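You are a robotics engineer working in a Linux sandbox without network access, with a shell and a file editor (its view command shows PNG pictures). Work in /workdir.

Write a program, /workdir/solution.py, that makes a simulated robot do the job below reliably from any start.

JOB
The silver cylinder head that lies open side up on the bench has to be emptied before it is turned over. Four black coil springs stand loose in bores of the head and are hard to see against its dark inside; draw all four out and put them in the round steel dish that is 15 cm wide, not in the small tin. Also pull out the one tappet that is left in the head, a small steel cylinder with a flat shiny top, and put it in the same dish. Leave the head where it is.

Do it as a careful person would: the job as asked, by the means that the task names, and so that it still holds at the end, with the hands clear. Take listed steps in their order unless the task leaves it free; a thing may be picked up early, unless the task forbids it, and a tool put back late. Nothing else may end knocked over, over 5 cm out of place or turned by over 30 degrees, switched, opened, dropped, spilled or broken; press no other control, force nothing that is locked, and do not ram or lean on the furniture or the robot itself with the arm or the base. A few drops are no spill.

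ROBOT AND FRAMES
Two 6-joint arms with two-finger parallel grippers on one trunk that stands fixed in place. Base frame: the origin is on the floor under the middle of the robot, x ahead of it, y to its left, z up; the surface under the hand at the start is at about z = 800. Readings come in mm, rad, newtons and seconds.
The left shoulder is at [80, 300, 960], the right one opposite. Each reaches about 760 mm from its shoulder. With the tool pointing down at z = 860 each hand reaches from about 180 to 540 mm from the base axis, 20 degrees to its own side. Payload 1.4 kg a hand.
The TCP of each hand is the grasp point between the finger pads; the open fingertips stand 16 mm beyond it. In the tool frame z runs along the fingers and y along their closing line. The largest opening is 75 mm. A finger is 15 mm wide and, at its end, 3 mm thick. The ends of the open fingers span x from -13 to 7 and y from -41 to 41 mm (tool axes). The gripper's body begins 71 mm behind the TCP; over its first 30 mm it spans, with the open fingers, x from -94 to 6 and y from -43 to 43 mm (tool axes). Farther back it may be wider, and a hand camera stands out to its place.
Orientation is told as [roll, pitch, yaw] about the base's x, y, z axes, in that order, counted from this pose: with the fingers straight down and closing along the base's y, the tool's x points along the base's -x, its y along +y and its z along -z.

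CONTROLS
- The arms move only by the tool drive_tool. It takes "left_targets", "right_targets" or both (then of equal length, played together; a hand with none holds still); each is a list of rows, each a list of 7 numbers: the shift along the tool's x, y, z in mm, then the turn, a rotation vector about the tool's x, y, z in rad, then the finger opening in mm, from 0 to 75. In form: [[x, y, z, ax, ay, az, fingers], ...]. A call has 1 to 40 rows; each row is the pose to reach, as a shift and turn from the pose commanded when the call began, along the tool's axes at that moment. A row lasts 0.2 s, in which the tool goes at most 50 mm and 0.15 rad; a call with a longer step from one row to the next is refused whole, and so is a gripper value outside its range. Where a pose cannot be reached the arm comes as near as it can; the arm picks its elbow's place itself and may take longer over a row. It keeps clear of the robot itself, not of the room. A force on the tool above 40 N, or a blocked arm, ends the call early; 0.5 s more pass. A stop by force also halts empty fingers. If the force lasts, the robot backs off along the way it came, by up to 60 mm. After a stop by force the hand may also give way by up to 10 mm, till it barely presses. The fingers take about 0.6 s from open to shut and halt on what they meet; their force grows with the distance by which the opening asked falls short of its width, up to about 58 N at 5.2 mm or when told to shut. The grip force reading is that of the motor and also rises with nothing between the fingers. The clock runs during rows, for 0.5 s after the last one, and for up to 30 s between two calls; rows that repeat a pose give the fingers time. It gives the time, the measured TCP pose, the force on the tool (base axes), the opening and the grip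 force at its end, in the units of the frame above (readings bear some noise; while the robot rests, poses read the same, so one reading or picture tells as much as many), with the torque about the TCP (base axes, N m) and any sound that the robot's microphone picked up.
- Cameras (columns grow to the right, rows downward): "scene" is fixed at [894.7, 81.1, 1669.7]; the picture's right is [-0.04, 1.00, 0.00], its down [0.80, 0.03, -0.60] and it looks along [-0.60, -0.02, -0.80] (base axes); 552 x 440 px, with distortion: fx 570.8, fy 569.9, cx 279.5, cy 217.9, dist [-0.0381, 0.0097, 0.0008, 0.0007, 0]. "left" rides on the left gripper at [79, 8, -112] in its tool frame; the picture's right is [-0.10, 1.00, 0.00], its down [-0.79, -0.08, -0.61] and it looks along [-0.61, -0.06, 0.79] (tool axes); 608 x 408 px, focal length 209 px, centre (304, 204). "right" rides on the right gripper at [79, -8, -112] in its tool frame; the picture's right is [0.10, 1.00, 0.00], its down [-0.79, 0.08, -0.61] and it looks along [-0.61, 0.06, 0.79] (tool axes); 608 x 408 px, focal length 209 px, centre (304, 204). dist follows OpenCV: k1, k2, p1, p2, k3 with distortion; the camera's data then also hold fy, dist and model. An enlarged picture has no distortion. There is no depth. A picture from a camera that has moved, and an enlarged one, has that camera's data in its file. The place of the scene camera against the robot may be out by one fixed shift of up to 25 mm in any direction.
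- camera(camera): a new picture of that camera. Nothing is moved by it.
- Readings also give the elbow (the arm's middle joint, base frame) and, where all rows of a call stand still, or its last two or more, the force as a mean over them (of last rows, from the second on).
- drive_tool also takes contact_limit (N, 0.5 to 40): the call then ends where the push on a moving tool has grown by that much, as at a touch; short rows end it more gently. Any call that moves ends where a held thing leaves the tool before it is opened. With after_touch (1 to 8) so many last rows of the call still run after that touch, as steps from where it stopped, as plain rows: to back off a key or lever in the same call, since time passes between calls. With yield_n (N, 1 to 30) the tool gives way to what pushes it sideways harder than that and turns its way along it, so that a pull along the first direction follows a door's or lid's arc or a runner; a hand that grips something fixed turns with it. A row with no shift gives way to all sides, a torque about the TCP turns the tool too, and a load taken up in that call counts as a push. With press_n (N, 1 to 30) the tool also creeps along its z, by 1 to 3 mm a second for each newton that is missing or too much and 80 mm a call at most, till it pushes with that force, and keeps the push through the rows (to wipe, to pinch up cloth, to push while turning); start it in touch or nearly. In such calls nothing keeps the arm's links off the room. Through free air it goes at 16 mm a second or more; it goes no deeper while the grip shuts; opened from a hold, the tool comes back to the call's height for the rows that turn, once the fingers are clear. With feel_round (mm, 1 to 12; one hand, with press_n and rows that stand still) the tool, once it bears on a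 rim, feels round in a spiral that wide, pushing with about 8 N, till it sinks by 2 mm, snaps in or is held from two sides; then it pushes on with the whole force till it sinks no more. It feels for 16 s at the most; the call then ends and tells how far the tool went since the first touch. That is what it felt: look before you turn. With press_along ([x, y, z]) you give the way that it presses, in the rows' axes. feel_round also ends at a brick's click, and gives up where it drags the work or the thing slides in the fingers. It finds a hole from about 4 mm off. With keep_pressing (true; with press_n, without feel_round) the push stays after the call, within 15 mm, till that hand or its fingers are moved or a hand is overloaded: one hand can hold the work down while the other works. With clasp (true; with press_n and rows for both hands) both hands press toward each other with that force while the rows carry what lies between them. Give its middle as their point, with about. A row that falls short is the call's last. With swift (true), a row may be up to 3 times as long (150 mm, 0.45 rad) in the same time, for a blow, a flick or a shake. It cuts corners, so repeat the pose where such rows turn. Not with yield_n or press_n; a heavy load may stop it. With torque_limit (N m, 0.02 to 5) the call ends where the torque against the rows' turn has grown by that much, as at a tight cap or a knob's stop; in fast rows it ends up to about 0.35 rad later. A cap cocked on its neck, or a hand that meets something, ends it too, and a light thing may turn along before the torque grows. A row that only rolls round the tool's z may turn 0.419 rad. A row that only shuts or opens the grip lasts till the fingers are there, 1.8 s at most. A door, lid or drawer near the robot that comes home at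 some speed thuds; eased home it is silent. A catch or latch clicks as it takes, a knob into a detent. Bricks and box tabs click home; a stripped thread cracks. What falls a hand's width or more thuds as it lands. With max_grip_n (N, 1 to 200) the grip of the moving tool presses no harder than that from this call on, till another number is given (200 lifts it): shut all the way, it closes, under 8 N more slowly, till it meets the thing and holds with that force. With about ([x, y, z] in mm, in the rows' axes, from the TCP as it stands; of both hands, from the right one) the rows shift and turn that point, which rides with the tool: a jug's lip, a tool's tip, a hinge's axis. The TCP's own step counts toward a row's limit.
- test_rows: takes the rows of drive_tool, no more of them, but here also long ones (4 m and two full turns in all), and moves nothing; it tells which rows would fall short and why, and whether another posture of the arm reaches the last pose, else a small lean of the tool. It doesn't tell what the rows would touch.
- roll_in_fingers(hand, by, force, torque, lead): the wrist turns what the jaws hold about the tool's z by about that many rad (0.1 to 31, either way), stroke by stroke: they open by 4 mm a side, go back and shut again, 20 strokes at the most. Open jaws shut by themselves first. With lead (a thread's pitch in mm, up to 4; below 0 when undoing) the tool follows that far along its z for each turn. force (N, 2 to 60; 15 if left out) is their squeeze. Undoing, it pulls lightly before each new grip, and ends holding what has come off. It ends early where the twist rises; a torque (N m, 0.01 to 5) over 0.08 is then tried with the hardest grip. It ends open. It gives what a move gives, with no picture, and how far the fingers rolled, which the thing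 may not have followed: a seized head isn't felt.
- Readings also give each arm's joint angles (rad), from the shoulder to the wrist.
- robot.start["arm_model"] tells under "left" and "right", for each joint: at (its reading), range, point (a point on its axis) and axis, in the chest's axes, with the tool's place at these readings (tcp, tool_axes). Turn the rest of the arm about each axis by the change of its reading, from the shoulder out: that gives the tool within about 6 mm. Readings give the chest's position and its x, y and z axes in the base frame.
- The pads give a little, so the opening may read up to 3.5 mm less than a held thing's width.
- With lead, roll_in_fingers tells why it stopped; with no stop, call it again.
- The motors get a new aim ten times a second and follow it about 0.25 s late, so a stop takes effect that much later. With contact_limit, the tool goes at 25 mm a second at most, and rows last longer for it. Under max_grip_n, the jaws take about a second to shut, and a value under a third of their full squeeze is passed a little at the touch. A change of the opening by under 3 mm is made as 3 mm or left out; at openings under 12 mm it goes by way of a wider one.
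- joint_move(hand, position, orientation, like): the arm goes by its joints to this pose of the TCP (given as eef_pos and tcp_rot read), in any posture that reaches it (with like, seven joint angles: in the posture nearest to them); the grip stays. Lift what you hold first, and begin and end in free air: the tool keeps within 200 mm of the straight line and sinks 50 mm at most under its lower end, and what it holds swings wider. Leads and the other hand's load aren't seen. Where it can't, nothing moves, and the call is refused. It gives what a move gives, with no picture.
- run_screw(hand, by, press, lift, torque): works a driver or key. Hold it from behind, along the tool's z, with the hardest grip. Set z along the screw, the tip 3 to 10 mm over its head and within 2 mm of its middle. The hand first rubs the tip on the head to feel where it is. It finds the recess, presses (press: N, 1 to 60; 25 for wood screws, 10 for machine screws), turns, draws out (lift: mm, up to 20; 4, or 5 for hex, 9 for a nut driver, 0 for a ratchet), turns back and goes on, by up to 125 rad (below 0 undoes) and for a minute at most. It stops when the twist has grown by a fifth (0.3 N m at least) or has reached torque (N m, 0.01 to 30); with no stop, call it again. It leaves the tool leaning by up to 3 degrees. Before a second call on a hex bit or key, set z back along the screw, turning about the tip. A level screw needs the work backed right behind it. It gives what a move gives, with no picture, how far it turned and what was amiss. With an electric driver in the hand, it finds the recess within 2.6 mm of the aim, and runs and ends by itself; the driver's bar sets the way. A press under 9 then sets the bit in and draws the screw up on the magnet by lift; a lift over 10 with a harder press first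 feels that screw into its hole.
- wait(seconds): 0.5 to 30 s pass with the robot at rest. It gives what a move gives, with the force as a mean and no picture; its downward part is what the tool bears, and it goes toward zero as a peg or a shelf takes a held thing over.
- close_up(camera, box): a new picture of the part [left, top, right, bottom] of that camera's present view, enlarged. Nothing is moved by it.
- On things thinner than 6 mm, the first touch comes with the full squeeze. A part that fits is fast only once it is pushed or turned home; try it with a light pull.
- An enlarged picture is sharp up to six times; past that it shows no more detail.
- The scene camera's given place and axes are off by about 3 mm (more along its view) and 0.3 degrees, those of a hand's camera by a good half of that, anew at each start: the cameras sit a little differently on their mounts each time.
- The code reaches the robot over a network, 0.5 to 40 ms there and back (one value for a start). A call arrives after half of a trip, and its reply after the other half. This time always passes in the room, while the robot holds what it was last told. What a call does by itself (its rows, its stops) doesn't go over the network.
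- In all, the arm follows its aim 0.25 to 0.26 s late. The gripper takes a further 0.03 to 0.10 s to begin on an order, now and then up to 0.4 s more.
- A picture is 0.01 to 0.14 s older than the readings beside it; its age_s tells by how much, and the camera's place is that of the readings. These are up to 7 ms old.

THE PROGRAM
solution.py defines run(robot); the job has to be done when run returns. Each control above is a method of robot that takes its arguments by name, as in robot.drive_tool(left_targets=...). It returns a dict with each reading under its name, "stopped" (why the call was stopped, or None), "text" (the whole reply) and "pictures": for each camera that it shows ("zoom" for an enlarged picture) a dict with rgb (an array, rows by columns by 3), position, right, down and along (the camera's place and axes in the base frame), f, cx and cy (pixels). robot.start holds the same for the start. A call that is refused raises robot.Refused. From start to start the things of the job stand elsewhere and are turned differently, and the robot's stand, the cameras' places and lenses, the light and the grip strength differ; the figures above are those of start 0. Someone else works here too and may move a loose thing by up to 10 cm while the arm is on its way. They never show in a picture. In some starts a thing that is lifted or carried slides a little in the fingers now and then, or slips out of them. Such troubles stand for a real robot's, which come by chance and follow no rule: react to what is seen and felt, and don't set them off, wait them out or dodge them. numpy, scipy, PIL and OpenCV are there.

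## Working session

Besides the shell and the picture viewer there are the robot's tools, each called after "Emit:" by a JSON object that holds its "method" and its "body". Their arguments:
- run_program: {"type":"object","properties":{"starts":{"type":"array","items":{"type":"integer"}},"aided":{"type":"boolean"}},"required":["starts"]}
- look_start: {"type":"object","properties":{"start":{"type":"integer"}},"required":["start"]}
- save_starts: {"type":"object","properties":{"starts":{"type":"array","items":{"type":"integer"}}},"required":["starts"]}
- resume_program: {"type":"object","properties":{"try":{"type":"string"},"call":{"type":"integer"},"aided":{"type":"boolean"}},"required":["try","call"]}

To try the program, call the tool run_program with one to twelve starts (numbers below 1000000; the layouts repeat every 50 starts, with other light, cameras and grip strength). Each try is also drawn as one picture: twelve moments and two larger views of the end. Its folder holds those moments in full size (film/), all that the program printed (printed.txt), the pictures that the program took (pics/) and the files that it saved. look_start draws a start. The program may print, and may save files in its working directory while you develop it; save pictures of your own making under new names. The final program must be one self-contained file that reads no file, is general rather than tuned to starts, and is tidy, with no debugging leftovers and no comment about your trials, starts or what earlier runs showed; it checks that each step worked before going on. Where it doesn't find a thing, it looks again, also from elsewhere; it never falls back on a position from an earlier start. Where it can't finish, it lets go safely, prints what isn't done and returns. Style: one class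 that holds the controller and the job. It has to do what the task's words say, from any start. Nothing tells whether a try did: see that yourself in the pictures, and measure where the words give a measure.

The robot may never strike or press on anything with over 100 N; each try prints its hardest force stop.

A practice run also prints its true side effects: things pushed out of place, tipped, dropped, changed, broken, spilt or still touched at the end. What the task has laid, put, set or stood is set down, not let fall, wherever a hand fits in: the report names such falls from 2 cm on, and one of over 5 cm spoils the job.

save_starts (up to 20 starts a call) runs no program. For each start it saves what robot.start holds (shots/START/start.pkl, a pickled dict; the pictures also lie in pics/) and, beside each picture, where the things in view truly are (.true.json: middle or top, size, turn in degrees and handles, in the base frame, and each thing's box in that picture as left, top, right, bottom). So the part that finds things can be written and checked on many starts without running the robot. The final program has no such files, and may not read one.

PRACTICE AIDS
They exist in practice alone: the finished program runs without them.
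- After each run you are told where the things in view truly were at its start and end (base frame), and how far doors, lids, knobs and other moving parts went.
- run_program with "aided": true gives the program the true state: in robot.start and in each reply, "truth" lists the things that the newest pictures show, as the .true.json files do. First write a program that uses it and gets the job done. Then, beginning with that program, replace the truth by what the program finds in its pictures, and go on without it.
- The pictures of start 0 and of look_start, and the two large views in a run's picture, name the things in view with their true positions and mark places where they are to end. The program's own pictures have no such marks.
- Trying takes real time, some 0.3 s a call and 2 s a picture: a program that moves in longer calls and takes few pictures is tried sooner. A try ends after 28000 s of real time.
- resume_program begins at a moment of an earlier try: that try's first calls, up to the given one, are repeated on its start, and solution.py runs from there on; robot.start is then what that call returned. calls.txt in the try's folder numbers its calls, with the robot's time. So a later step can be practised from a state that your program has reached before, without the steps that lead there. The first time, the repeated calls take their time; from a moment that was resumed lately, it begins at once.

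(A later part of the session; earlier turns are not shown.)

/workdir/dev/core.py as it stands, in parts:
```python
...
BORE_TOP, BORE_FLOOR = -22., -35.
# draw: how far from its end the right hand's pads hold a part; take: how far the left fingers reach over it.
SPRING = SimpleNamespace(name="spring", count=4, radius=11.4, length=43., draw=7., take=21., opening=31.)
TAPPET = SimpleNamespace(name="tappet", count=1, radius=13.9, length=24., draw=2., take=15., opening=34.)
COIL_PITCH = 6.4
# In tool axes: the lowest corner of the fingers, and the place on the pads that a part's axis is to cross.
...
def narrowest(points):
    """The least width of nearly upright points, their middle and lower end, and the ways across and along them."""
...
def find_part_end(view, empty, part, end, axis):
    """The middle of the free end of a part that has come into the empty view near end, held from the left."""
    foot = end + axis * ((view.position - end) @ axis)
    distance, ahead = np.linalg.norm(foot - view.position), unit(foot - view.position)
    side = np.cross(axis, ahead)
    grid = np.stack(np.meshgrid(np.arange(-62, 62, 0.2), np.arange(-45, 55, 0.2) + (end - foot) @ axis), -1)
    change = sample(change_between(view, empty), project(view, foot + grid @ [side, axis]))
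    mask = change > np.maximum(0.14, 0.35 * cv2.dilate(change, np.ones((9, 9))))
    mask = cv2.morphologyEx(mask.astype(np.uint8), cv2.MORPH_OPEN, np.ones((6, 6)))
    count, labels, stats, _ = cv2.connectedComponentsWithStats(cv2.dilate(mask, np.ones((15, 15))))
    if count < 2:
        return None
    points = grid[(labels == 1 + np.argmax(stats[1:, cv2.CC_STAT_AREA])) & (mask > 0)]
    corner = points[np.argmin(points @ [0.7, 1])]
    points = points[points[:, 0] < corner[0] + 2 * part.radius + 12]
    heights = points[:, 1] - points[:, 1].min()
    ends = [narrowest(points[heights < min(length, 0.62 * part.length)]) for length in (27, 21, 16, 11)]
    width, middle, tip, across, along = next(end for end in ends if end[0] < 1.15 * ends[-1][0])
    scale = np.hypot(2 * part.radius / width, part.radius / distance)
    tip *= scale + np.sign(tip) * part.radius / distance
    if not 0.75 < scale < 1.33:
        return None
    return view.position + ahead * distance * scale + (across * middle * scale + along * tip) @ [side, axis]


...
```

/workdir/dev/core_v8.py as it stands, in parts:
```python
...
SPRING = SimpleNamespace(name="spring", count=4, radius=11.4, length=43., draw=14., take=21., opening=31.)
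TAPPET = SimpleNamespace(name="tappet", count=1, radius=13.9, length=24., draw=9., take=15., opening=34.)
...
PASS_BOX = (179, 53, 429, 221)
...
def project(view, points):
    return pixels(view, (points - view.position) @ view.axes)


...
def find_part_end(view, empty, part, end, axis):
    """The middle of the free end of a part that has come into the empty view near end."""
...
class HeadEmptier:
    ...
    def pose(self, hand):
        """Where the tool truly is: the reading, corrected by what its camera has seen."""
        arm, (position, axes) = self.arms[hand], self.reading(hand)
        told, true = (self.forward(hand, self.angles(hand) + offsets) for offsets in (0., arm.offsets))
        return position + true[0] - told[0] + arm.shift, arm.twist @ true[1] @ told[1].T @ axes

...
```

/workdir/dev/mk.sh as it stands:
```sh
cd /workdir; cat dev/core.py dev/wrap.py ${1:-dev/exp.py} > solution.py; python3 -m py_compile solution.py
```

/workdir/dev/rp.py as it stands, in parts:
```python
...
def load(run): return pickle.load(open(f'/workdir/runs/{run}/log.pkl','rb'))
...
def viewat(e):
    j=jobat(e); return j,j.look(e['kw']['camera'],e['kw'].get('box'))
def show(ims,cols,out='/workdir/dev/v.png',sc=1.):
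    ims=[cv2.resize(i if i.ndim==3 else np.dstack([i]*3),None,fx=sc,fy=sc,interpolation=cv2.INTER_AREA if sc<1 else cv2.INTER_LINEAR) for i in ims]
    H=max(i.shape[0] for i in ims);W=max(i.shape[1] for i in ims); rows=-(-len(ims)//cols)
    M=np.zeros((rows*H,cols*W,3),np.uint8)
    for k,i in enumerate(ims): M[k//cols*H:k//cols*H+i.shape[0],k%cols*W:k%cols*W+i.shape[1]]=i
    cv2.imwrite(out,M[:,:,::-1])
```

```bash
cd /workdir && sed -n 820,1190p dev/core.py
```

```text
    def find_head(self):
        for x, y in ((560, -180), (470, -200), (680, -150), (560, 0), (560, -380)):
            self.aim_camera("right", np.array([x, y, GASKET_Z]), 260, 0.5)
            if self.sight_head(None, 0.28):
                return
        raise RuntimeError("the cylinder head is not to be seen")

    def survey(self, side):
        """Look into the bores in one half of the head."""
        middle = np.array([48., 88. * side, -10.])
        self.aim_camera("right", self.on_head(middle - [15 * (self.setbacks % 3), 0, 0]), 190, 0.5)
        if not self.sight_head(10., 0.36):
            self.head_origin = None
            raise RuntimeError("the cylinder head is not where it was")
        corners = np.array([[x, y, 0] for x in (-85, 85) for y in (-95, 95)])
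        view = self.look_closely("right", self.on_head(middle + corners))
        indices = [index for index, bore in enumerate(BORES) if bore[1] * side > 0]
        for index in indices:
            self.in_bores[index] = None if index in self.emptied else self.judge_bore(view, index)
        self.note("bores", str([(k, b.part.name, b.axis.round(1).tolist()) for k, b in enumerate(self.in_bores) if b]))
        return [index for index in indices if self.in_bores[index]]

    def judge_bore(self, view, index):
        """An empty bore is grey, a spring dark, a tappet's top bright. A tappet that was let slip may sit askew."""
        bore, earlier = BORES[index], [grasp.stance.part for grasp in self.grasps[index]]
        grey, shine = bore_looks(view, self.head_axes, self.head_origin, bore)
        if shine > 0.42:
            return stance(TAPPET, seat(TAPPET, bore))
        if TAPPET in earlier:
            return stance(TAPPET, seat(TAPPET, bore) + 3 * UP, spare=6.)
        return stance(SPRING, seat(SPRING, bore)) if grey <= 0.18 else None

    def trace_spring(self, index):
        """Look from three sides for a spring that has slipped or been missed: it may lean or lie anyhow."""
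        last, views = self.grasps[index][-1].stance.middle * [1, 1, 0], []
        for shift in ((50, 0, 0), (0, -70, 0), (0, 70, 0)):
            self.aim_camera("right", self.on_head(last + shift), 175 + 10 * (self.setbacks % 3), 0.5)
            if self.sight_head(10., 0.3):
                view = self.look_closely("right", self.on_head(last + 70 * heading(np.arange(8) * np.pi / 4)))
                view.position = (view.position - self.head_origin) @ self.head_axes
                view.axes = self.head_axes.T @ view.axes
                views.append(view)
        if len(views) < 2:
            return None
        others = [other.middle for other in self.in_bores if other and other.part is SPRING]
        middle, axis, score = locate_spring(views, last, others)
        self.note("traced", index, middle - BORES[index], axis, score)
        if score < 0.045:
            return None
        seated = seat(SPRING, BORES[index])
        if axis[2] > 0.97 and np.linalg.norm((middle - seated) * [1, 1, 0.6]) < 5:
            return stance(SPRING, seated)
        return stance(SPRING, middle, axis, spare=1.)

    def sight_dish(self):
        known = [] if self.dish is None else [self.dish]
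        fit = best_fit(locate_dish(view, place)
                       for view in self.likely_views("left") for place in [*dish_places(view), *known])
        if fit.support < 30 or fit.share < 0.32:
            self.note("no dish", fit.support, fit.share)
            return False
        self.dish = self.anchor("left", fit, DISH_RIM_Z)[1]
        return True

    def find_dish(self):
        for x, y, height in ((520, 240, 320), (660, 240, 280), (740, 200, 230), (420, 330, 320), (620, 420, 280),
                             (560, 80, 320)):
            self.aim_camera("left", np.array([x, y, DISH_RIM_Z]), height)
            if self.sight_dish():
                return
        raise RuntimeError("the dish is not to be seen")

    def look_into_dish(self):
        """Find the dish from close by, and measure how much of its floor is covered."""
        for _ in range(3):
            aimed_at = self.dish
            self.aim_camera("left", aimed_at, 215)
            if not self.sight_dish():
                self.find_dish()
            elif np.linalg.norm(self.dish - aimed_at) < 30:
                view = self.look_closely("left", self.dish + 100 * heading(np.arange(12) * np.pi / 6))
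                self.covered = covered_area(view, self.dish)
                self.note("covered", self.covered)
                return
        raise RuntimeError("the dish does not show clearly")

    def note(self, *values):
        pass

    # ------------------------------------------------------------ drawing a part out

    def possible_grasps(self, target):
        """Grasps at either end of a part, with the closing line square to it, that let it be passed on."""
        ahead = self.head_axes.T @ heading(self.bearing("right", self.on_head(target.middle)))
        across = np.cross(UP, ahead)
        for way in [way for way in (-target.axis, target.axis) if way[2] < 0.6]:
            hold = target.middle - (target.part.length / 2 - target.part.draw) * way
            for swing, tilt in product(np.arange(-1.12, 1.13, 0.08), np.arange(0.2, 1.21, 0.05)):
                along = attitude(np.arctan2(ahead[1], ahead[0]) + swing, tilt)[:, 2]
                for closing in unit(np.cross([along, -along], way)):
                    axes = np.column_stack([np.cross(closing, along), closing, along])
                    lean = np.arctan2(way @ axes[:, 0], way @ along)
                    askew = abs(giving_tilt(lean) - lean)
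                    if abs(lean) < 0.05 or askew > 0.5 or closing @ across < -0.4:
                        continue
                    awkward = abs(tilt - 0.45) + np.arccos(min(closing @ across, 1)) + 4 * askew + (lean < 0)
                    for aside in (0,) if target.axis is UP else (-4, -2, 0, 2, 4):
                        yield SimpleNamespace(stance=target, way=way, axes=axes, merit=-awkward - abs(aside) / 5,
                                              goal=hold + aside * closing + axes @ (FINGERTIP - PAD))

    def plan_grasp(self, index):
        """The fingertip's goal and the tool's axes, in the head's frame, that leave the most room."""
        target = self.in_bores[index]
        posts = np.vstack([HEAD_POSTS] + [other.posts for other in self.in_bores if other])
        near = posts[np.linalg.norm(posts[:, :2] - target.middle[:2], axis=1) < 70]
        fingers, camera = finger_points(target.opening) - FINGERTIP, self.arms["right"].camera[0] - FINGERTIP
        grasps = []
        for grasp in self.possible_grasps(target):
            room = min(clearance(grasp.goal + fingers @ grasp.axes.T, near),
                       clearance(grasp.goal + [grasp.axes @ camera], posts) - 15)
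            doubt = sum(np.linalg.norm(grasp.axes - tried.axes) < 0.2 for tried in self.grasps[index][1:])
            grasp.merit += min(3 * room, room, 2.4) - 0.7 * doubt
            grasps += [grasp] * int(room > -2.5)
        for grasp in sorted(grasps, key=lambda grasp: -grasp.merit):
            position = self.on_head(grasp.goal - grasp.axes @ FINGERTIP)
            if self.reaches("right", self.head_axes @ grasp.axes, position, position + 45 * UP):
                self.note("grasp", index, grasp.merit, np.arccos(-grasp.axes[2, 2]), grasp.axes[:, 1], target.axis, np.arctan2(*(grasp.way @ grasp.axes)[[0, 2]]))
                return grasp
        return None

    def reach_into_bore(self, grasp):
        """Bring the open fingers down round the part; tells whether they got deep enough."""
        goal, axes = grasp.goal, grasp.axes

        def miss():
            return self.on_head(goal) - self.fingertip("right")

        def sight(slack):
            if not self.sight_head(slack, 0.22):
                raise RuntimeError("the cylinder head is not where it was")

        def above(height, back):
            position, tool = self.on_head(goal - axes @ FINGERTIP) + (clear + height) * UP, self.head_axes @ axes
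            return self.within_reach("right", position - back * heading(self.bearing("right", position)), tool), tool

        clear = grasp.stance.posts[:, 2].max(initial=0) + 5 - goal[2]
        self.arms["right"].opening = grasp.stance.opening
        self.travel("right", *above(50, 15))
        sight(5.)
        self.move("right", *above(30, 3))
        for gap in (18, 12, 8, 5, 3):
            self.close_in("right", miss(), -UP, clear + gap)
            if gap > 10:
                sight(3.)
            self.note("hover", -miss(), clear)
            if gap < 15 and np.linalg.norm(miss()[:2]) < 1.3:
                break
        for gap in (clear, 9, 3, 0):
            self.close_in("right", miss() * [0.6, 0.8, 1], -UP, gap)
            self.note("down", -miss(), self.state["right_ft_force"])
        if -miss()[2] > 2.5:
            self.close_in("right", miss() * UP, -UP, 0)
            self.note("down", -miss(), self.state["right_ft_force"])
        return -miss()[2] < 0.45 * (grasp.stance.part.draw + 7)

    def draw_out(self, index, grasp):
        target, part = grasp.stance, grasp.stance.part
        self.grasps[index].append(grasp)
        if not (self.reach_into_bore(grasp) and self.grip("right", part, target.opening - part.opening)):
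            self.note("missed", self.state["right_opening"])
            self.set_fingers("right", target.opening)
            raise RuntimeError(f"the fingers did not get hold of a {part.name}")
        position, axes = self.pose("right")
        self.note("grip", self.state["right_opening"], self.fingertip("right") - self.on_head(grasp.goal))
        way = self.head_axes @ grasp.way @ axes
        hold = (self.on_head(grasp.goal + grasp.axes @ (PAD - FINGERTIP)) - position) @ axes * [1, 0, 1]
        self.arms["right"].load = SimpleNamespace(part=part, bore=index, place=(position, axes), hold=hold,
                                                  tilt=np.arctan2(way[0], way[2]), swivels=list(SWIVELS))
        self.in_bores[index] = None
        self.nudge("right", 42 * UP, pace=8.)
        self.rise("right", 28.)

    def parts_in_turn(self):
        """The bores whose parts are due and have just been seen: first any spring that has been disturbed."""
        for index, grasps in enumerate(self.grasps):
            if 0 < len(grasps) < MOST_GRASPS and grasps[0].stance.part is SPRING and index not in self.emptied:
                self.in_bores[index] = None
                self.in_bores[index] = self.trace_spring(index)
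                if self.in_bores[index]:
                    yield index
        for part, side in product([part for part in (SPRING, TAPPET) if part in self.due], (1, -1)):
            yield from (index for index in reversed(self.survey(side)) if self.in_bores[index].part is part)

    def pick(self):
        """Draw out the next part that is due, still in the head, and not yet given up."""
        if self.head_origin is None:
            self.find_head()
            self.survey(-1)
        for index in self.parts_in_turn():
            grasp = len(self.grasps[index]) < MOST_GRASPS and self.plan_grasp(index)
            if grasp:
                return self.draw_out(index, grasp)
        raise RuntimeError(f"no {self.due[0].name} is to be seen within the fingers' reach")

    # ------------------------------------------------------------ passing it on

    def offer(self, goal, giving, way, empty):
        """Lead the part's free end to the goal between the left fingers; tells whether they have got it."""
        held, offset, unseen = self.arms["right"].load, self.hands_offset, 0
        self.move("right", goal - offset - 30 * way - giving @ held.end, giving, 20.)
        for step in range(18):
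            view, (position, axes) = self.look("left", PASS_BOX), self.pose("right")
            end = position + axes @ held.end
            seen = find_part_end(view, empty, held.part, end + offset, -axes @ held.way)
            self.note("offer", seen is not None and seen - end, seen is not None and (seen - goal) @ np.column_stack([PASS_WAY, LEFT_LEAN, RIGHT_LEAN]))
            if seen is None or np.linalg.norm(seen - end) > 36:
                unseen += 1
                if unseen > 2:
                    break
                self.close_in("right", goal - end - offset, way, 18)
                continue
            offset, miss = seen - end, goal - seen
            if np.linalg.norm(miss) < min(2.5 + 0.3 * step, 5.5):
                if self.grip("left", held.part):
                    self.hands_offset = offset
                    return True
                self.set_fingers("left", 70)
            ahead, aside = miss @ way, np.linalg.norm(np.cross(miss, way))
            if ahead < -4.5:
                self.nudge("right", miss - 22 * way, pace=7.)
            else:
                self.close_in("right", miss, way, max(0.5 * ahead - 4, 0.8 * aside - 3, 0))
        return False

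    def hand_over(self):
        left, right = self.arms["left"], self.arms["right"]
        held, part = right.load, right.load.part
        tilt = held.tilt + held.swivels.pop(0)
        held.way = np.array([np.sin(tilt), 0., np.cos(tilt)])
        held.end = held.hold + (part.length - part.draw) * held.way
        giving = holding(PASS_WAY, np.sign(giving_tilt(tilt)) * RIGHT_LEAN, giving_tilt(tilt))
        taking = holding(-PASS_WAY, LEFT_LEAN, TAKE_TILT)
        way = unit(PASS_WAY + 0.7 * LEFT_LEAN)
        self.travel("right", MEETING - 120 * way - giving @ held.end, giving)
        left.opening = 70.
        self.travel("left", MEETING - part.take * PASS_WAY + LEFT_LEAN - taking @ FINGERTIP, taking)
        empty = self.look("left", PASS_BOX)
        axes = self.pose("left")[1] @ taking.T
        goal = self.fingertip("left") + axes @ (part.take * PASS_WAY - LEFT_LEAN)
        try:
            if not self.offer(goal, axes @ giving, way, empty):
                raise RuntimeError(f"the left hand could not take the {part.name} over")
            self.note("take", self.state["left_opening"], self.state["right_opening"])
            left.load, right.load, self.sent = SimpleNamespace(part=part), None, part
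            self.emptied.add(held.bore)
        finally:
            self.set_fingers(*("right", 2 * part.radius + 22) if left.load else ("left", 70))
            self.nudge("right", -70 * PASS_WAY)

    # ------------------------------------------------------------ setting it down

    def plan_setting(self, part):
        """The fingertip's goal, as an offset from the dish, and the tool's axes for the next spot."""
        azimuth = self.bearing("left", self.dish)
        distance = np.linalg.norm((self.dish - self.arms["left"].points[0])[:2])
        outward, across = SPOTS[self.stood % len(SPOTS)]
        outward -= np.clip(distance - 660, 0, 10)
        overhang = part.length - part.take
        for tilt in np.arange(TAKE_TILT, 1.25, 0.03):
            axes = attitude(azimuth, tilt)
            goal = ((outward - overhang * np.sin(tilt - TAKE_TILT)) * heading(azimuth)
                    + across * heading(azimuth + np.pi / 2) + (overhang - DISH_DEPTH - 1) * UP)
            position = self.dish + goal - axes @ FINGERTIP
            if self.reaches("left", axes, position, position + 60 * UP):
                self.note("spot", self.dish + goal, tilt)
                break
        return goal, axes

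    def set_down(self):
        self.look_into_dish()
        goal, axes = self.plan_setting(self.sent)
        seen_at = self.dish
        self.travel("left", self.within_reach("left", self.dish + goal + 75 * UP - axes @ FINGERTIP, axes), axes)
        if not self.sight_dish() or np.linalg.norm(self.dish - seen_at) > 20:
            raise RuntimeError("the dish is not where it was")
        for gap in (30, 8, 0, 0):
            self.close_in("left", self.dish + goal - self.fingertip("left"), -UP, gap)
            miss = self.dish + goal - self.fingertip("left")
            self.note("lower", -miss, self.state["left_ft_force"])
            if gap == 0 and miss[2] > -2.5:
                break
        if np.abs(miss).max() > 12:
            raise RuntimeError(f"the {self.sent.name} does not get down to the dish's floor")
        self.stood += 1
        self.release("left")
        self.nudge("left", 60 * UP, pace=10.)

    def check_dish(self):
        """Count the part that has left the left hand, if it shows in the dish."""
        before = self.covered
        self.look_into_dish()
        part, self.sent = self.sent, None
        if self.covered < before + 250:
            raise RuntimeError(f"a {part.name} has not arrived in the dish")
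        self.due.remove(part)

    # ------------------------------------------------------------ the job

    def prepare(self):
        for hand in ("right", "left"):
            if not self.arms[hand].camera:
                self.nudge(hand, np.array([-20., 0., 90.]), pace=25.)
                self.calibrate_camera(hand)
        self.find_dish()

    def next_step(self):
        if self.dish is None:
            return self.prepare
        if self.sent:
            return self.set_down if self.arms["left"].load else self.check_dish
        if self.arms["right"].load:
            return self.hand_over if self.arms["right"].load.swivels else self.let_go
        return self.pick

    def withdraw(self):
        """Lift both hands clear of the work and bring them to rest."""
        for hand in ("right", "left"):
            rise = GASKET_Z + 50 - self.fingertip(hand)[2]
            if rise > 10:
                self.nudge(hand, min(rise, 35) * UP, pace=10.)
                self.rise(hand, max(rise - 35, 0))
            self.travel(hand, REST[hand], attitude(0., 0.9))

    def let_go(self):
        """Put what a hand still holds back into its bore, or down where the dish was last seen."""
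        for hand, arm in self.arms.items():
            if arm.load:
                if hand == "left":
                    goal, axes = self.plan_setting(arm.load.part)
                    arm.load.place = self.within_reach(hand, self.dish + goal - axes @ FINGERTIP, axes), axes
                position, axes = arm.load.place
                self.travel(hand, self.within_reach(hand, position + 75 * UP, axes), axes)
                self.move(hand, position + 30 * UP, axes)
                for gap in (10, 0):
                    self.close_in(hand, position - self.pose(hand)[0], -UP, gap)
                arm.load, opening = None, arm.load.part.opening
                self.set_fingers(hand, opening)
                self.withdraw()

    def attempt(self, step):
        try:
            step()
            return True
        except (RuntimeError, ValueError, self.robot.Refused) as trouble:
            print("Setback:", trouble)
            self.note("TROUBLE", trouble)
            return False

    def run(self):
        while self.due and self.setbacks < MOST_SETBACKS:
            if not self.attempt(self.next_step()):
                self.setbacks += 1
                self.attempt(self.withdraw)
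        self.attempt(self.let_go)
        self.attempt(self.withdraw)
        missing = ", ".join(part.name for part in self.due)
        print(f"Not done. Not seen in the dish: {missing}." if missing else "Done: all five parts are in the dish.")


def run(robot):
    HeadEmptier(robot).run()
```

```bash
cd /workdir && cat dev/wrap.py dev/exp.py dev/final.py dev/rep.py dev/ends.py dev/rp.py
```

```text
# ---- development wrapper
import pickle, traceback
class Spy:
    def __init__(s, robot):
        s.robot = robot; s.start = robot.start; s.Refused = robot.Refused; s.log = []; s.n = 0; s.lines = []
    def __getattr__(s, name):
        def call(**kw):
            r = getattr(s.robot, name)(**kw); s.n += 1
            pics = r.get('pictures') or {}
            keep = {}
            for c, p in pics.items():
                if name in ('camera', 'close_up'):
                    keep[c] = {k: v for k, v in p.items()}
            s.log.append(dict(n=s.n, call=name, kw=kw, reply={k: v for k, v in r.items() if k != 'pictures'}, pics=keep))
            if r.get('stopped'): s.lines.append(f'{s.n} STOP {r["stopped"]}')
            for l in r['text'].split('\n'):
                if l and not l.startswith(('left_', 'right_', 'chest', 't:', 'taken', 'left joints allow', 'right joints allow')) and name != 'close_up': s.lines.append(f'{s.n} TEXT {l[:200]}')
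            return r
        return call
def fmt(v):
    if isinstance(v, (np.ndarray, list, tuple)):
        try: return np.array2string(np.asarray(v, float), precision=2 if np.abs(np.asarray(v, float)).max() < 2 else 1, suppress_small=True, max_line_width=200)
        except Exception: return str(v)
    return f'{v:.2f}' if isinstance(v, (float, np.floating)) else str(v)
def dev_run(robot, body):
    spy = Spy(robot); job = HeadEmptier(spy); spy.views = []
    job.note = lambda *v: spy.lines.append(f'{spy.n} t={job.state["t"]} ' + ' '.join(map(fmt, v)))
    look = job.look
    def logged(*a, **k):
        v = look(*a, **k)
        spy.log[-1]['job'] = dict(arms={h: dict(vars(m)) for h, m in job.arms.items()}, state={k: x for k, x in job.state.items() if k != 'pictures'}, head=(job.head_axes, job.head_origin), dish=job.dish)
        return v
    job.look = logged
    try: body(job)
    except Exception: spy.lines.append(traceback.format_exc()); print(traceback.format_exc()[-600:])
    finally:
        open('notes.txt', 'w').write('\n'.join(spy.lines) + '\n'); pickle.dump(spy.log, open('log.pkl', 'wb'))
def true_things(job, name):
    return [np.array(t['centre']) for t in job.robot.start['truth'] if name in t['name'] and 'centre' in t]
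def run(robot):
    def body(j):
        att = j.attempt
        def attempt(step):
            ok = att(step)
            if not ok:
                for c in ('scene', 'left', 'right'): j.robot.camera(camera=c)
            return ok
        j.attempt = attempt
        j.run()
    dev_run(robot, body)
import re,ast,sys
s=open('/workdir/dev/core.py').read()
s=s.replace('''    def note(self, *values):
        pass

''','')
s=''.join(l for l in s.splitlines(True) if 'self.note(' not in l)
s=s.rstrip('\n')+'\n'
open(sys.argv[1],'w').write(s)
t=ast.parse(s)
used={n.id for n in ast.walk(t) if isinstance(n,ast.Name) and isinstance(n.ctx,ast.Load)}|{n.attr for n in ast.walk(t) if isinstance(n,ast.Attribute) and isinstance(n.ctx,ast.Load)}
defs={n.name for n in ast.walk(t) if isinstance(n,(ast.FunctionDef,ast.ClassDef))}|{n.id for n in ast.walk(t) if isinstance(n,ast.Name) and isinstance(n.ctx,ast.Store)}|{n.attr for n in ast.walk(t) if isinstance(n,ast.Attribute) and isinstance(n.ctx,ast.Store)}|{a.asname or a.name for n in ast.walk(t) if isinstance(n,(ast.Import,ast.ImportFrom)) for a in n.names}
print('unused',defs-used)
for f in ast.walk(t):
    if isinstance(f,ast.FunctionDef):
        ld={n.id for n in ast.walk(f) if isinstance(n,ast.Name) and isinstance(n.ctx,ast.Load)}
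        st={n.id for n in ast.walk(f) if isinstance(n,ast.Name) and isinstance(n.ctx,ast.Store)}|{a.arg for a in f.args.args}
        if st-ld-{'_','self'}: print(f.name,st-ld)
print(len(s.splitlines()),'lines; longest',max(map(len,s.splitlines())))
import sys,glob,re,numpy as np
for f in sorted(glob.glob(f'/workdir/runs/{sys.argv[1]}_*/notes.txt')):
    L=open(f).read().split('\n'); print(f.split('/')[-2],end=': ')
    num=lambda l:[float(x) for x in re.findall(r'-?\d+\.?\d*',l.split(' ',3)[3])]
    G=np.array([num(l) for l in L if re.match(r'\d+ t=\S+ grip ',l)]); 
    O=[num(L[i-1])[-3:] for i,l in enumerate(L) if re.match(r'\d+ t=\S+ take ',l) and ' offer ' in L[i-1]]
    C=[num(l)[0] for l in L if re.match(r'\d+ t=\S+ covered ',l)]
    print('grips',len(G),np.abs(G[:,1:]).max(0) if len(G) else '','offers',sum(' offer ' in l for l in L),'None',sum(' offer False' in l for l in L),np.abs(O).max(0) if O else '','cov',np.diff(C)[::2].astype(int))
    for l in L:
        if re.search('TROUBLE|TEXT|no head|no dish|Error|LOOSE',l) and 'heard: pop' not in l: print('    ',l[:150])
import sys,glob,pickle,numpy as np
for pat in sys.argv[1:]:
  for f in sorted(glob.glob(f'/workdir/runs/{pat}_*/log.pkl')):
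    L=pickle.load(open(f,'rb')); dish=None; parts=None
    for e in L:
        T=e['reply'].get('truth') or []
        d=[t for t in T if t['name']=='spring dish' and 'centre' in t]
        p=[t for t in T if ('valve spring'==t['name'] or t['name']=='number one tappet') and t['centre'][2]<850]
        if d and p and (parts is None or len(p)>=len(parts)): dish,parts=np.array(d[0]['centre']),p
    if parts is None: continue
    az=np.arctan2(dish[1]-300,dish[0]-80); R=np.array([[np.cos(az),np.sin(az)],[-np.sin(az),np.cos(az)]])
    o=[R@(np.array(t['centre'])-dish)[:2] for t in parts]
    o.sort(key=lambda v:(-round(v[0]/18),v[1]))
    print(f.split('/')[-2],int(np.linalg.norm(dish[:2]-[80,300])),' '.join(f'({v[0]:.0f},{v[1]:.0f})r{np.linalg.norm(v):.0f}' for v in o),[t['tilt'] for t in parts])
import pickle,numpy as np,sys,cv2
from types import SimpleNamespace
import core
from core import *
np.set_printoptions(precision=1,suppress=True,linewidth=200)
def load(run): return pickle.load(open(f'/workdir/runs/{run}/log.pkl','rb'))
def jobat(e):
    j=HeadEmptier.__new__(HeadEmptier); J=e['job']
    j.state=J['state']; j.arms={h:SimpleNamespace(**{'offsets':np.zeros(6),'sightings':[],**m}) for h,m in J['arms'].items()}; j.head_axes,j.head_origin=J['head']; j.dish=J.get('dish')
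    j.robot=SimpleNamespace(camera=lambda **k:{'pictures':e['pics']},close_up=lambda **k:{'pictures':e['pics']})
    j.note=lambda *v:print(*v); j.settle=lambda *a:0; j.setbacks=0
    return j
def viewat(e):
    j=jobat(e); return j,j.look(e['kw']['camera'],e['kw'].get('box'))
def show(ims,cols,out='/workdir/dev/v.png',sc=1.):
    ims=[cv2.resize(i if i.ndim==3 else np.dstack([i]*3),None,fx=sc,fy=sc,interpolation=cv2.INTER_AREA if sc<1 else cv2.INTER_LINEAR) for i in ims]
    H=max(i.shape[0] for i in ims);W=max(i.shape[1] for i in ims); rows=-(-len(ims)//cols)
    M=np.zeros((rows*H,cols*W,3),np.uint8)
    for k,i in enumerate(ims): M[k//cols*H:k//cols*H+i.shape[0],k%cols*W:k%cols*W+i.shape[1]]=i
    cv2.imwrite(out,M[:,:,::-1])
```

```bash
cd /workdir/dev && cat tp2.py | head -40; echo ------; cat fp.py | head -40; echo -----; diff core_v8.py core.py | grep -n "def find_part_end" ; sed -n '/^def find_part_end/,/^class/p' core_v8.py; ls -la ../runs/026_start159 ../runs/032_start212
```

```text
from rp import *
import time
for r in (108,109,110,111,112,105):
    L=load(f'019_start{r}'); print(r)
    es=[e for e in L if e['pics'] and e['call']=='close_up' and e['kw']['camera']=='right'][1:]
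    inb=[None]*16
    for e,side in zip(es[-4:-2],(1,-1)):
        j,v=viewat(e); j.grasps=[[] for _ in BORES]; j.in_bores=inb
        for k in range(3,8): j.grasps[k]=[SimpleNamespace(stance=stance(TAPPET if k==7 else SPRING,BORES[k]),axes=np.eye(3))]
        t=time.time()
        for k,b in enumerate(BORES):
            if b[1]*side>0: inb[k]=j.judge_bore(v,k)
    for k in (6,5,4,3,7):
        j.in_bores=[b if i==k or i<k and k<7 or (i==7) else None for i,b in enumerate(inb)]
        if inb[k] and not j.plan_grasp(k): print('none',k,inb[k].axis)
print(time.time()-t)
------
from rp import *
for run in sys.argv[1:]:
    L=load(run); E=[e for e in L if e['call']=='camera' and e['kw']['camera']=='left' and 'job' in e][:4]; del L; r=[]
    for e in E:
        j,v=viewat(e); V=[pitched(v,.055*k) for k in range(-4,5)]
        f=best_fit(locate_dish(w,p) for w in V for p in dish_places(w))
        pts=np.vstack([85*heading(np.arange(24)*np.pi/12)+z*UP for z in (5,-45)])@f.axes.T+f.origin
        cv2.fillConvexPoly(v.free,cv2.convexHull(pixels(v,pts).astype(np.int32)),0)
        g=best_fit(locate_dish(w,p) for w in V for p in dish_places(w))
        r.append(f'{f.support:.0f}:{f.share:.2f}/{g.support:.0f}:{g.share:.2f}')
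    print(run,*r)
-----
def find_part_end(view, empty, part, end, axis):
    """The middle of the free end of a part that has come into the empty view near end."""
    foot = end + axis * ((view.position - end) @ axis)
    distance, ahead = np.linalg.norm(foot - view.position), unit(foot - view.position)
    side = np.cross(axis, ahead)
    grid = np.stack(np.meshgrid(np.arange(-62, 62, 0.2), np.arange(-45, 55, 0.2) + (end - foot) @ axis), -1)
    change = sample(change_between(view, empty), project(view, foot + grid @ [side, axis]))
    mask = change > np.maximum(0.14, 0.35 * cv2.dilate(change, np.ones((9, 9))))
    mask = cv2.morphologyEx(mask.astype(np.uint8), cv2.MORPH_OPEN, np.ones((6, 6)))
    count, labels, stats, _ = cv2.connectedComponentsWithStats(cv2.dilate(mask, np.ones((15, 15))))
    if count < 2:
        return None
    points = grid[(labels == 1 + np.argmax(stats[1:, cv2.CC_STAT_AREA])) & (mask > 0)]
    heights = points[:, 1] - points[:, 1].min()
    ends = [narrowest(points[heights < min(length, 0.62 * part.length)]) for length in (27, 21, 16)]
    width, middle, tip, across, along = next(end for end in ends if end[0] < 1.15 * ends[-1][0])
    scale = np.hypot(2 * part.radius / width, part.radius / distance)
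    tip *= scale + np.sign(tip) * part.radius / distance
    if not 0.75 < scale < 1.33:
        return None
    return view.position + ahead * distance * scale + (across * middle * scale + along * tip) @ [side, axis]


class HeadEmptier:
../runs/026_start159:
total 59444
drwxr-xr-x   4 agent agent     4096 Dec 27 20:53 .
drwxr-xr-x 146 agent agent     4096 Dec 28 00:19 ..
-rw-r--r--   1 agent agent     6484 Jan  1  1970 calls.txt
drwxr-xr-x   2 agent agent     4096 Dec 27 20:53 film
-rw-r--r--   1 agent agent  1492359 Jan  1  1970 film.png
-rw-r--r--   1 agent agent 59268549 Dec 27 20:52 log.pkl
-rw-r--r--   1 agent agent     9094 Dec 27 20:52 notes.txt
drwxr-xr-x   2 agent agent     4096 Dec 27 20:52 pics
-rw-r--r--   1 agent agent       38 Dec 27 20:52 printed.txt
-rw-r--r--   1 agent agent    59309 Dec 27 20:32 solution.py

../runs/032_start212:
total 179812
drwxr-xr-x   4 agent agent      4096 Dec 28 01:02 .
drwxr-xr-x 146 agent agent      4096 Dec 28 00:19 ..
-rw-r--r--   1 agent agent     18122 Jan  1  1970 calls.txt
drwxr-xr-x   2 agent agent      4096 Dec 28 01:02 film
-rw-r--r--   1 agent agent   1577564 Jan  1  1970 film.png
-rw-r--r--   1 agent agent 182389912 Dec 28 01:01 log.pkl
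-rw-r--r--   1 agent agent     26788 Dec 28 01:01 notes.txt
drwxr-xr-x   2 agent agent     20480 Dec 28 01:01 pics
-rw-r--r--   1 agent agent       878 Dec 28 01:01 printed.txt
-rw-r--r--   1 agent agent     64632 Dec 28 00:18 solution.py
```

```bash
cd /workdir/dev && cat ho.py | head -40; cat > cmp_end.py <<'EOF'
from rp import *
import core_v8, glob
D=[]
for f in sum([sorted(glob.glob(f'/workdir/runs/{p}_*')) for p in sys.argv[1:]],[]):
    run=f.split('/')[-1]
    try: L=load(run)
    except Exception as ex: print(run,'nolog'); continue
    empty=None; last=None; out=[]
    E=[e for e in L if e['call']=='close_up' and e['kw']['camera']=='left' and tuple(e['kw']['box'])==PASS_BOX and 'job' in e]
    prev=-9
    for e in E:
        j,v=viewat(e)
        held=j.arms['right'].load
        if held is None: continue
        if e['n']-prev>12 or empty is None: empty=v; prev=e['n']; off=np.zeros(3); continue
        prev=e['n']
        pos,axes=j.pose('right'); end=pos+axes@held.end
        part=SPRING if held.part.name=='spring' else TAPPET
        a=core_v8.find_part_end(v,empty,part,end+off,-axes@held.way); b=find_part_end(v,empty,part,end+off,-axes@held.way)
        if a is not None and np.linalg.norm(a-end)<36: off=a-end
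        d=None if a is None or b is None else np.linalg.norm(a-b)
        D.append((part.name,a is None,b is None,d))
        if d is None and (a is None)!=(b is None) or d is not None and d>1: out.append(f"{e['n']}:{part.name[0]}:{a is None:d}{b is None:d}:{d and round(d,1)}")
    print(run,len(E),*out,flush=True)
d=np.array([x[3] for x in D if x[3] is not None]); print(len(D),np.percentile(d,[50,90,99,100]))
EOF
python3 cmp_end.py 026 024
```

```text
from rp import *
for run in sys.argv[1:]:
  L=load(run); empty=None; line=''
  for i,e in enumerate(L):
    if e['call']=='close_up' and e['kw']['box'][0]==184 and e['kw']['camera']=='left':
        j,v=viewat(e)
        if 'left_targets' in L[i-1]['kw'] and j.state['left_opening']>60: empty=v; line+='\n'+str(e['n']); continue
        if j.state['left_opening']<60: continue
        part=TAPPET if j.state['right_opening']>25 else SPRING
        p,A=j.pose('right'); end=j.fingertip('right')+PASS_WAY*(part.length-part.draw)
        f=find_part_end(v,empty,part,end,-PASS_WAY)
        line+=' '+str(f and (f[0]-p)@A)
  print(run,line)
026_start159 22
026_start160 23
026_start175 22
026_start176 22
026_start177 24
026_start179 22
024_start120 6 77:t:00:23.0
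024_start125 0
024_start126 13
024_start127 5
024_start129 13
138 [ 0.  0.  0. 23.]
```

```bash
cd /workdir/dev && python3 cmp_end.py 019 020 021 022 023 025 028 2>&1 | tail -40; grep -nE "offer|take" ../runs/024_start120/notes.txt | head
```

```text
019_start105 0
019_start108 0
019_start109 0
019_start110 0
019_start111 0
019_start112 0
020_start113 49 249:s:10:None 252:s:10:None 255:s:10:None 269:s:10:None 272:s:10:None 275:s:10:None 289:s:10:None 292:s:10:None 295:s:10:None 309:s:10:None 312:s:10:None 315:s:10:None 329:s:10:None 332:s:10:None 335:s:10:None 349:s:10:None 352:s:10:None 355:s:10:None 369:s:10:None 372:s:10:None 375:s:10:None 389:s:10:None 392:s:10:None 395:s:10:None 409:s:10:None 412:s:10:None 415:s:10:None 429:s:10:None 432:s:10:None 435:s:10:None 449:s:10:None 452:s:10:None 455:s:10:None
020_start114 53 137:s:00:27.8 140:s:00:34.0 143:s:00:33.8 231:s:10:None 234:s:10:None 237:s:10:None 251:s:10:None 254:s:10:None 258:s:10:None 272:s:10:None 275:s:10:None 278:s:10:None 292:s:10:None 295:s:10:None 298:s:10:None 312:s:10:None 315:s:10:None 318:s:10:None 332:s:10:None 335:s:10:None 338:s:10:None 352:s:10:None 356:s:10:None 359:s:10:None 373:s:10:None 376:s:10:None 393:s:10:None 396:s:10:None 399:s:10:None 413:s:10:None 416:s:10:None 419:s:10:None 433:s:10:None 436:s:10:None 439:s:10:None 453:s:10:None 456:s:10:None 459:s:10:None
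020_start115 45 361:s:10:None 364:s:01:None 367:s:01:None 381:s:10:None 384:s:01:None 387:s:01:None 401:s:10:None 404:s:01:None 407:s:01:None 421:s:10:None 424:s:01:None 427:s:01:None 441:s:10:None 444:s:01:None 447:s:01:None 462:s:10:None 465:s:01:None 468:s:01:None 482:s:10:None 485:s:01:None 488:s:01:None 502:s:10:None 505:s:01:None 508:s:01:None 522:s:10:None 525:s:01:None 528:s:01:None
021_start116 23
021_start121 26
021_start123 31
021_start156 22
022_start117 76 124:s:00:7.9 249:t:00:22.8 252:t:00:34.8 255:t:00:37.7 260:t:00:41.1 263:t:00:1.9 269:t:00:26.6 272:t:00:33.1 275:t:01:None 280:t:01:None 283:t:01:None 286:t:01:None 289:t:00:37.3 294:t:00:33.7 299:t:00:31.9 302:t:01:None 307:t:01:None 310:t:00:38.1 330:t:00:30.7 333:t:00:37.0 336:t:00:35.3 339:t:00:31.0 342:t:00:33.6 346:t:01:None 349:t:01:None 352:t:01:None 355:t:00:40.8 358:t:00:39.2 363:t:00:37.6 368:t:00:37.7 538:t:00:21.9 541:t:00:26.7
022_start118 43 76:s:10:None 79:s:10:None 82:s:10:None 96:s:10:None 99:s:10:None 102:s:10:None 116:s:10:None 119:s:10:None 122:s:10:None 173:s:00:27.5 258:t:00:23.8 262:t:01:None 265:t:00:33.2 268:t:00:5.4 271:t:00:26.8 274:t:00:27.6 277:t:00:35.4 280:t:00:39.5 283:t:01:None 286:t:00:23.0 289:t:00:32.7 292:t:00:29.7 295:t:00:30.4 298:t:00:29.1 303:t:00:28.5 308:t:00:24.6 313:t:00:25.6 316:t:00:28.3 333:t:00:23.8 336:t:00:20.2 339:t:00:25.9 344:t:00:21.3 347:t:00:22.0 350:t:00:21.1
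022_start119 0
022_start120 119 277:t:00:35.8 280:t:01:None 283:t:00:43.0 287:t:10:None 290:t:01:None 293:t:00:37.2 296:t:01:None 299:t:01:None 302:t:00:33.7 305:t:01:None 308:t:01:None 311:t:01:None 314:t:00:32.5 317:t:01:None 320:t:00:22.3 323:t:01:None 326:t:00:40.1 329:t:00:19.8 344:t:00:40.3 347:t:00:38.9 350:t:01:None 353:t:01:None 356:t:00:34.9 359:t:01:None 362:t:01:None 367:t:01:None 370:t:00:30.0 373:t:01:None 376:t:01:None 379:t:01:None 382:t:00:27.0 385:t:01:None 388:t:00:36.8 391:t:01:None 394:t:01:None 397:t:00:37.6 412:t:00:47.5 415:t:00:43.2 418:t:00:47.4 421:t:10:None 427:t:00:37.2 430:t:01:None 433:t:01:None 436:t:01:None 439:t:01:None 442:t:01:None 445:t:01:None 448:t:01:None 451:t:00:28.7 454:t:00:32.4 457:t:01:None 460:t:00:39.3 464:t:01:None 513:t:00:22.4 516:t:00:30.3 519:t:01:None 522:t:00:35.5 525:t:00:28.8 528:t:01:None 531:t:01:None 534:t:00:39.4 537:t:00:36.8 540:t:00:28.4 543:t:00:34.2 546:t:00:36.1 549:t:00:33.1 552:t:00:33.7 555:t:00:25.8 558:t:00:30.5 561:t:00:37.5 564:t:00:34.4 579:t:00:31.6 582:t:00:32.3 585:t:01:None 588:t:00:28.5 591:t:00:21.8 594:t:00:28.9 597:t:00:32.2 600:t:00:28.2 603:t:00:28.7 606:t:00:34.8 609:t:00:23.9 612:t:00:19.7 617:t:00:28.7 620:t:01:None 626:t:00:28.5 629:t:00:3.1 632:t:00:33.1 647:t:00:36.4 650:t:00:31.4 653:t:00:30.6 656:t:00:29.0 659:t:00:21.4 662:t:00:30.5 665:t:00:24.6 668:t:01:None 671:t:00:21.4 677:t:00:25.5 680:t:00:40.5 683:t:00:28.3 686:t:00:28.8 691:t:00:38.2 694:t:01:None 697:t:00:25.7 700:t:00:36.3
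023_start119 25
023_start122 23
023_start124 24
023_start158 28
025_start109 5
025_start110 19 195:t:00:42.1 198:t:01:None 205:t:00:21.8 208:t:00:28.5 211:t:00:21.6 214:t:00:26.8 219:t:00:31.9 224:t:00:35.0 227:t:00:36.3 230:t:00:23.4 233:t:00:32.8 238:t:00:33.3 243:t:00:34.0 246:t:00:34.9 250:t:00:34.8 253:t:00:22.8 256:t:00:33.1
025_start111 12 76:t:00:27.5 79:t:00:25.8 82:t:00:27.4 85:t:00:36.3 88:t:00:38.6 91:t:00:22.9 94:t:00:31.9 97:t:00:27.1 100:t:00:32.6 103:t:00:33.9 106:t:00:34.2
025_start125 5
028_start31 23
583 [ 0.  34.9 42.2 47.5]
37:77 t=132.9 offer [ 11.6 -13.8   1.5] [-41.  -13.4   6.5]
38:80 t=135.8 offer [ 11.7 -11.1  -1. ] [-11.  -10.    2.4]
39:83 t=138.0 offer [  0.6 -12.1   0.7] [ -1.7  -7.  -10.3]
40:86 t=140.2 offer [  1.1 -11.8  -0. ] [-2.8 -4.   1.3]
41:89 t=142.2 offer [  1.3 -12.3  -0.5] [-1.88  0.02  1.42]
42:90 t=143.6 take 26.50 26.80
```

```bash
cd /workdir/dev && grep -nE "offer|take|TROUBLE" ../runs/025_start111/notes.txt | head -20; cat > cmp2.py <<'EOF'
from rp import *
import core_v8
ims=[]
for run,n0,ns in (('024_start120',None,(77,)),('025_start111',None,(76,82,88))):
    L=load(run)
    E=[e for e in L if e['call']=='close_up' and e['kw']['camera']=='left' and tuple(e['kw']['box'])==PASS_BOX and 'job' in e]
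    empty=viewat(E[0])[1]; ims.append(empty.rgb.copy())
    for e in E:
        if e['n'] in ns:
            j,v=viewat(e); held=j.arms['right'].load
            pos,axes=j.pose('right'); end=pos+axes@held.end
            im=v.rgb.copy()
            for fn,c in ((core_v8.find_part_end,(255,0,0)),(find_part_end,(0,255,0))):
                a=fn(v,empty,TAPPET,end,-axes@held.way)
                print(e['n'],a if a is None else a-end)
                if a is not None: cv2.circle(im,tuple(project(v,a).astype(int)),5,c,2)
            cv2.circle(im,tuple(project(v,end).astype(int)),5,(0,0,255),2)
            ims.append(im)
show(ims,3,sc=0.7)
EOF
python3 cmp2.py
```

```text
21:39 t=78.5 TROUBLE test drop
36:76 t=139.1 offer [ 15.5 -18.9   4.2] [-47.   -7.1   5.3]
37:79 t=142.2 offer [ 17.8 -13.9   2.6] [-8.6 -8.9  6.5]
38:82 t=144.6 offer [ 17.  -12.7   1.7] [-1.7 -5.6  1.3]
39:85 t=146.7 offer [ 19.4 -12.1   5.4] [-0.4  7.9 -5.6]
40:88 t=148.8 offer [ 22.1 -11.5   8.5] [ 4.2 10.6 -3.4]
41:91 t=151.8 offer [ 19.1 -14.5   7. ] [-16.5 -22.5  11.7]
42:94 t=154.5 offer [ 20.4 -13.9  10.2] [-10.8  -0.3  -9.2]
43:97 t=156.9 offer [ 17.1 -13.1   4.2] [-4.3 -8.3 -1.8]
44:100 t=159.0 offer [ 13.4 -11.2  -1.8] [ 1.6 -8.   3.5]
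45:103 t=161.2 offer [ 9.6 -8.9 -5.2] [ 2.2 -7.5 -0.2]
46:106 t=163.4 offer [ 8.8 -8.8 -5.8] [-1.35 -1.54  1.19]
47:107 t=164.7 take 26.50 26.80
56:122 t=191.8 TROUBLE the tappet does not get down to the dish's floor
77 [ 11.6 -13.8   1.5]
77 [ 25.6 -22.6  17.5]
76 [ 15.5 -18.9   4.2]
76 [ 31.6 -29.2  24. ]
82 [ 12.7 -11.4  -4.3]
82 [ 27.1 -14.   16. ]
88 [  1.  -16.4  -0.6]
88 [ 26.  -12.3  14.9]
```

View /workdir/dev/v.png

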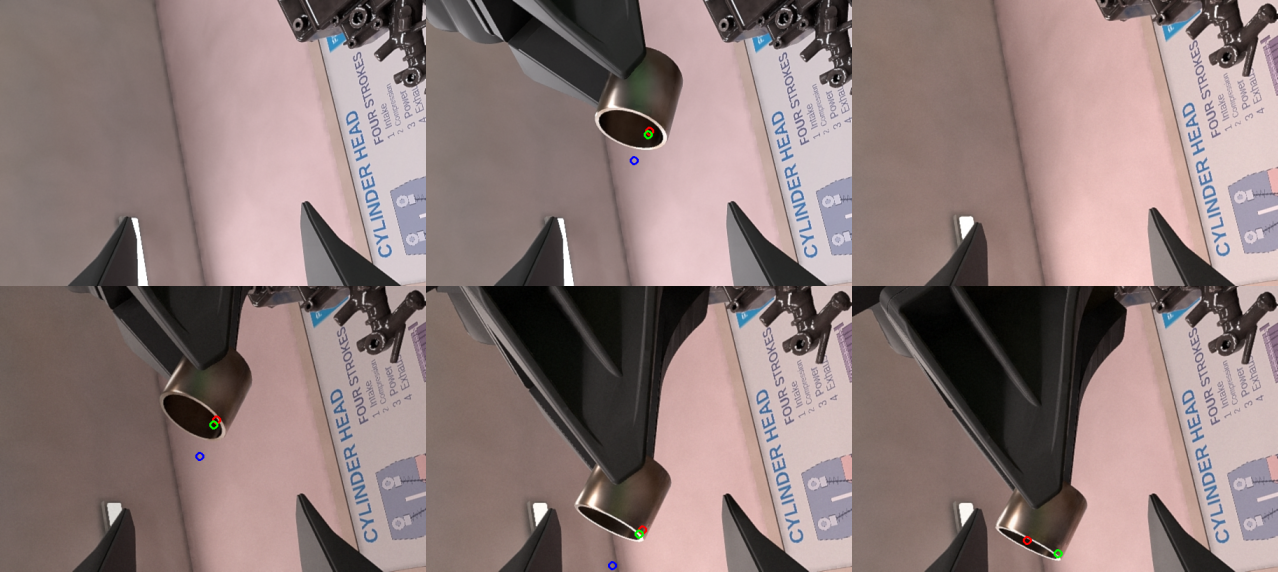

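```bash
cd /workdir/dev && python3 - <<'EOF'
s=open('core.py').read()
old="""    width, middle, tip, across, along = next(end for end in ends if end[0] < 1.15 * ends[-1][0])
"""
new="""    widest = 1.15 * max(ends[-1][0], 1.8 * part.radius)
    width, middle, tip, across, along = next(end for end in ends if end[0] < widest)
"""
assert old in s
open('core.py','w').write(s.replace(old,new))
EOF
python3 cmp_end.py 021 023 024 025 026 028 2>&1 | cut -c1-400| tail -40; python3 cmp_end.py 022 | cut -c1-300
```

```text
021_start116 23
021_start121 26
021_start123 31
021_start156 22
023_start119 25
023_start122 23
023_start124 24
023_start158 28
024_start120 6
024_start125 0
024_start126 13
024_start127 5
024_start129 13
025_start109 5
025_start110 19 195:t:00:42.1 208:t:00:28.5 227:t:00:36.3 250:t:00:34.8
025_start111 12 91:t:00:22.9 97:t:00:27.1 100:t:00:32.6 103:t:00:33.9
025_start125 5
026_start159 22
026_start160 23
026_start175 22
026_start176 22
026_start177 24
026_start179 22
028_start31 23
355 [ 0.   0.  33.2 42.1]
022_start117 76 124:s:00:7.9 263:t:00:1.9 355:t:00:40.8
022_start118 43 76:s:10:None 79:s:10:None 82:s:10:None 96:s:10:None 99:s:10:None 102:s:10:None 116:s:10:None 119:s:10:None 122:s:10:None 268:t:00:5.4 286:t:00:23.0 289:t:00:32.7 344:t:00:21.3
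022_start119 0
022_start120 119 287:t:10:None 293:t:00:37.2 314:t:00:32.5 320:t:00:22.3 326:t:00:40.1 329:t:00:19.8 421:t:10:None 451:t:00:28.7 460:t:00:39.3 522:t:00:35.5 531:t:00:5.3 546:t:00:36.1 552:t:00:33.7 555:t:00:25.8 564:t:00:34.4 588:t:00:28.5 600:t:00:28.2 609:t:00:23.9 620:t:00:25.0 629:t:00:3.1 656:t
226 [ 0.  22.4 39.1 40.8]
```

```bash
cd /workdir/dev && python3 - <<'EOF'
s=open('core.py').read()
old="""    ends = [narrowest(points[heights < min(length, 0.62 * part.length)]) for length in (27, 21, 16, 11)]
"""
new="""    ends = [narrowest(points[heights < length]) for length in part.bare]
"""
assert old in s
s=s.replace(old,new)
old=s[s.index('# draw: how far'):s.index('COIL_PITCH =')]
new='''# draw: how far from its end the right hand's pads hold a part; take: how far the left fingers reach over it;
# bare: how much of its free end may show clear of the right fingers.
SPRING = SimpleNamespace(name="spring", count=4, radius=11.4, length=43., opening=31.,
                         draw=7., take=21., bare=(26.7, 21, 16, 11))
TAPPET = SimpleNamespace(name="tappet", count=1, radius=13.9, length=24., opening=34.,
                         draw=2., take=15., bare=(14.9,))
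'''
s=s.replace(old,new)
open('core.py','w').write(s)
EOF
python3 cmp_end.py 021 023 024 025 026 028 2>&1 | cut -c1-400| tail -40 | awk 'NF>2'; python3 cmp_end.py 022 | cut -c1-300; cd ..; bash dev/mk.sh dev/exp_drop4.py
```

```text
355 [0. 0. 0. 0.]
022_start117 76 124:s:00:7.9 263:t:00:1.9
022_start118 43 76:s:10:None 79:s:10:None 82:s:10:None 96:s:10:None 99:s:10:None 102:s:10:None 116:s:10:None 119:s:10:None 122:s:10:None 268:t:00:5.4
022_start119 0
022_start120 119 287:t:10:None 421:t:10:None 531:t:00:5.3 609:t:00:23.9 620:t:00:25.0 629:t:00:3.1 665:t:00:24.6 694:t:00:23.5
226 [ 0.   0.  23.8 25. ]
```

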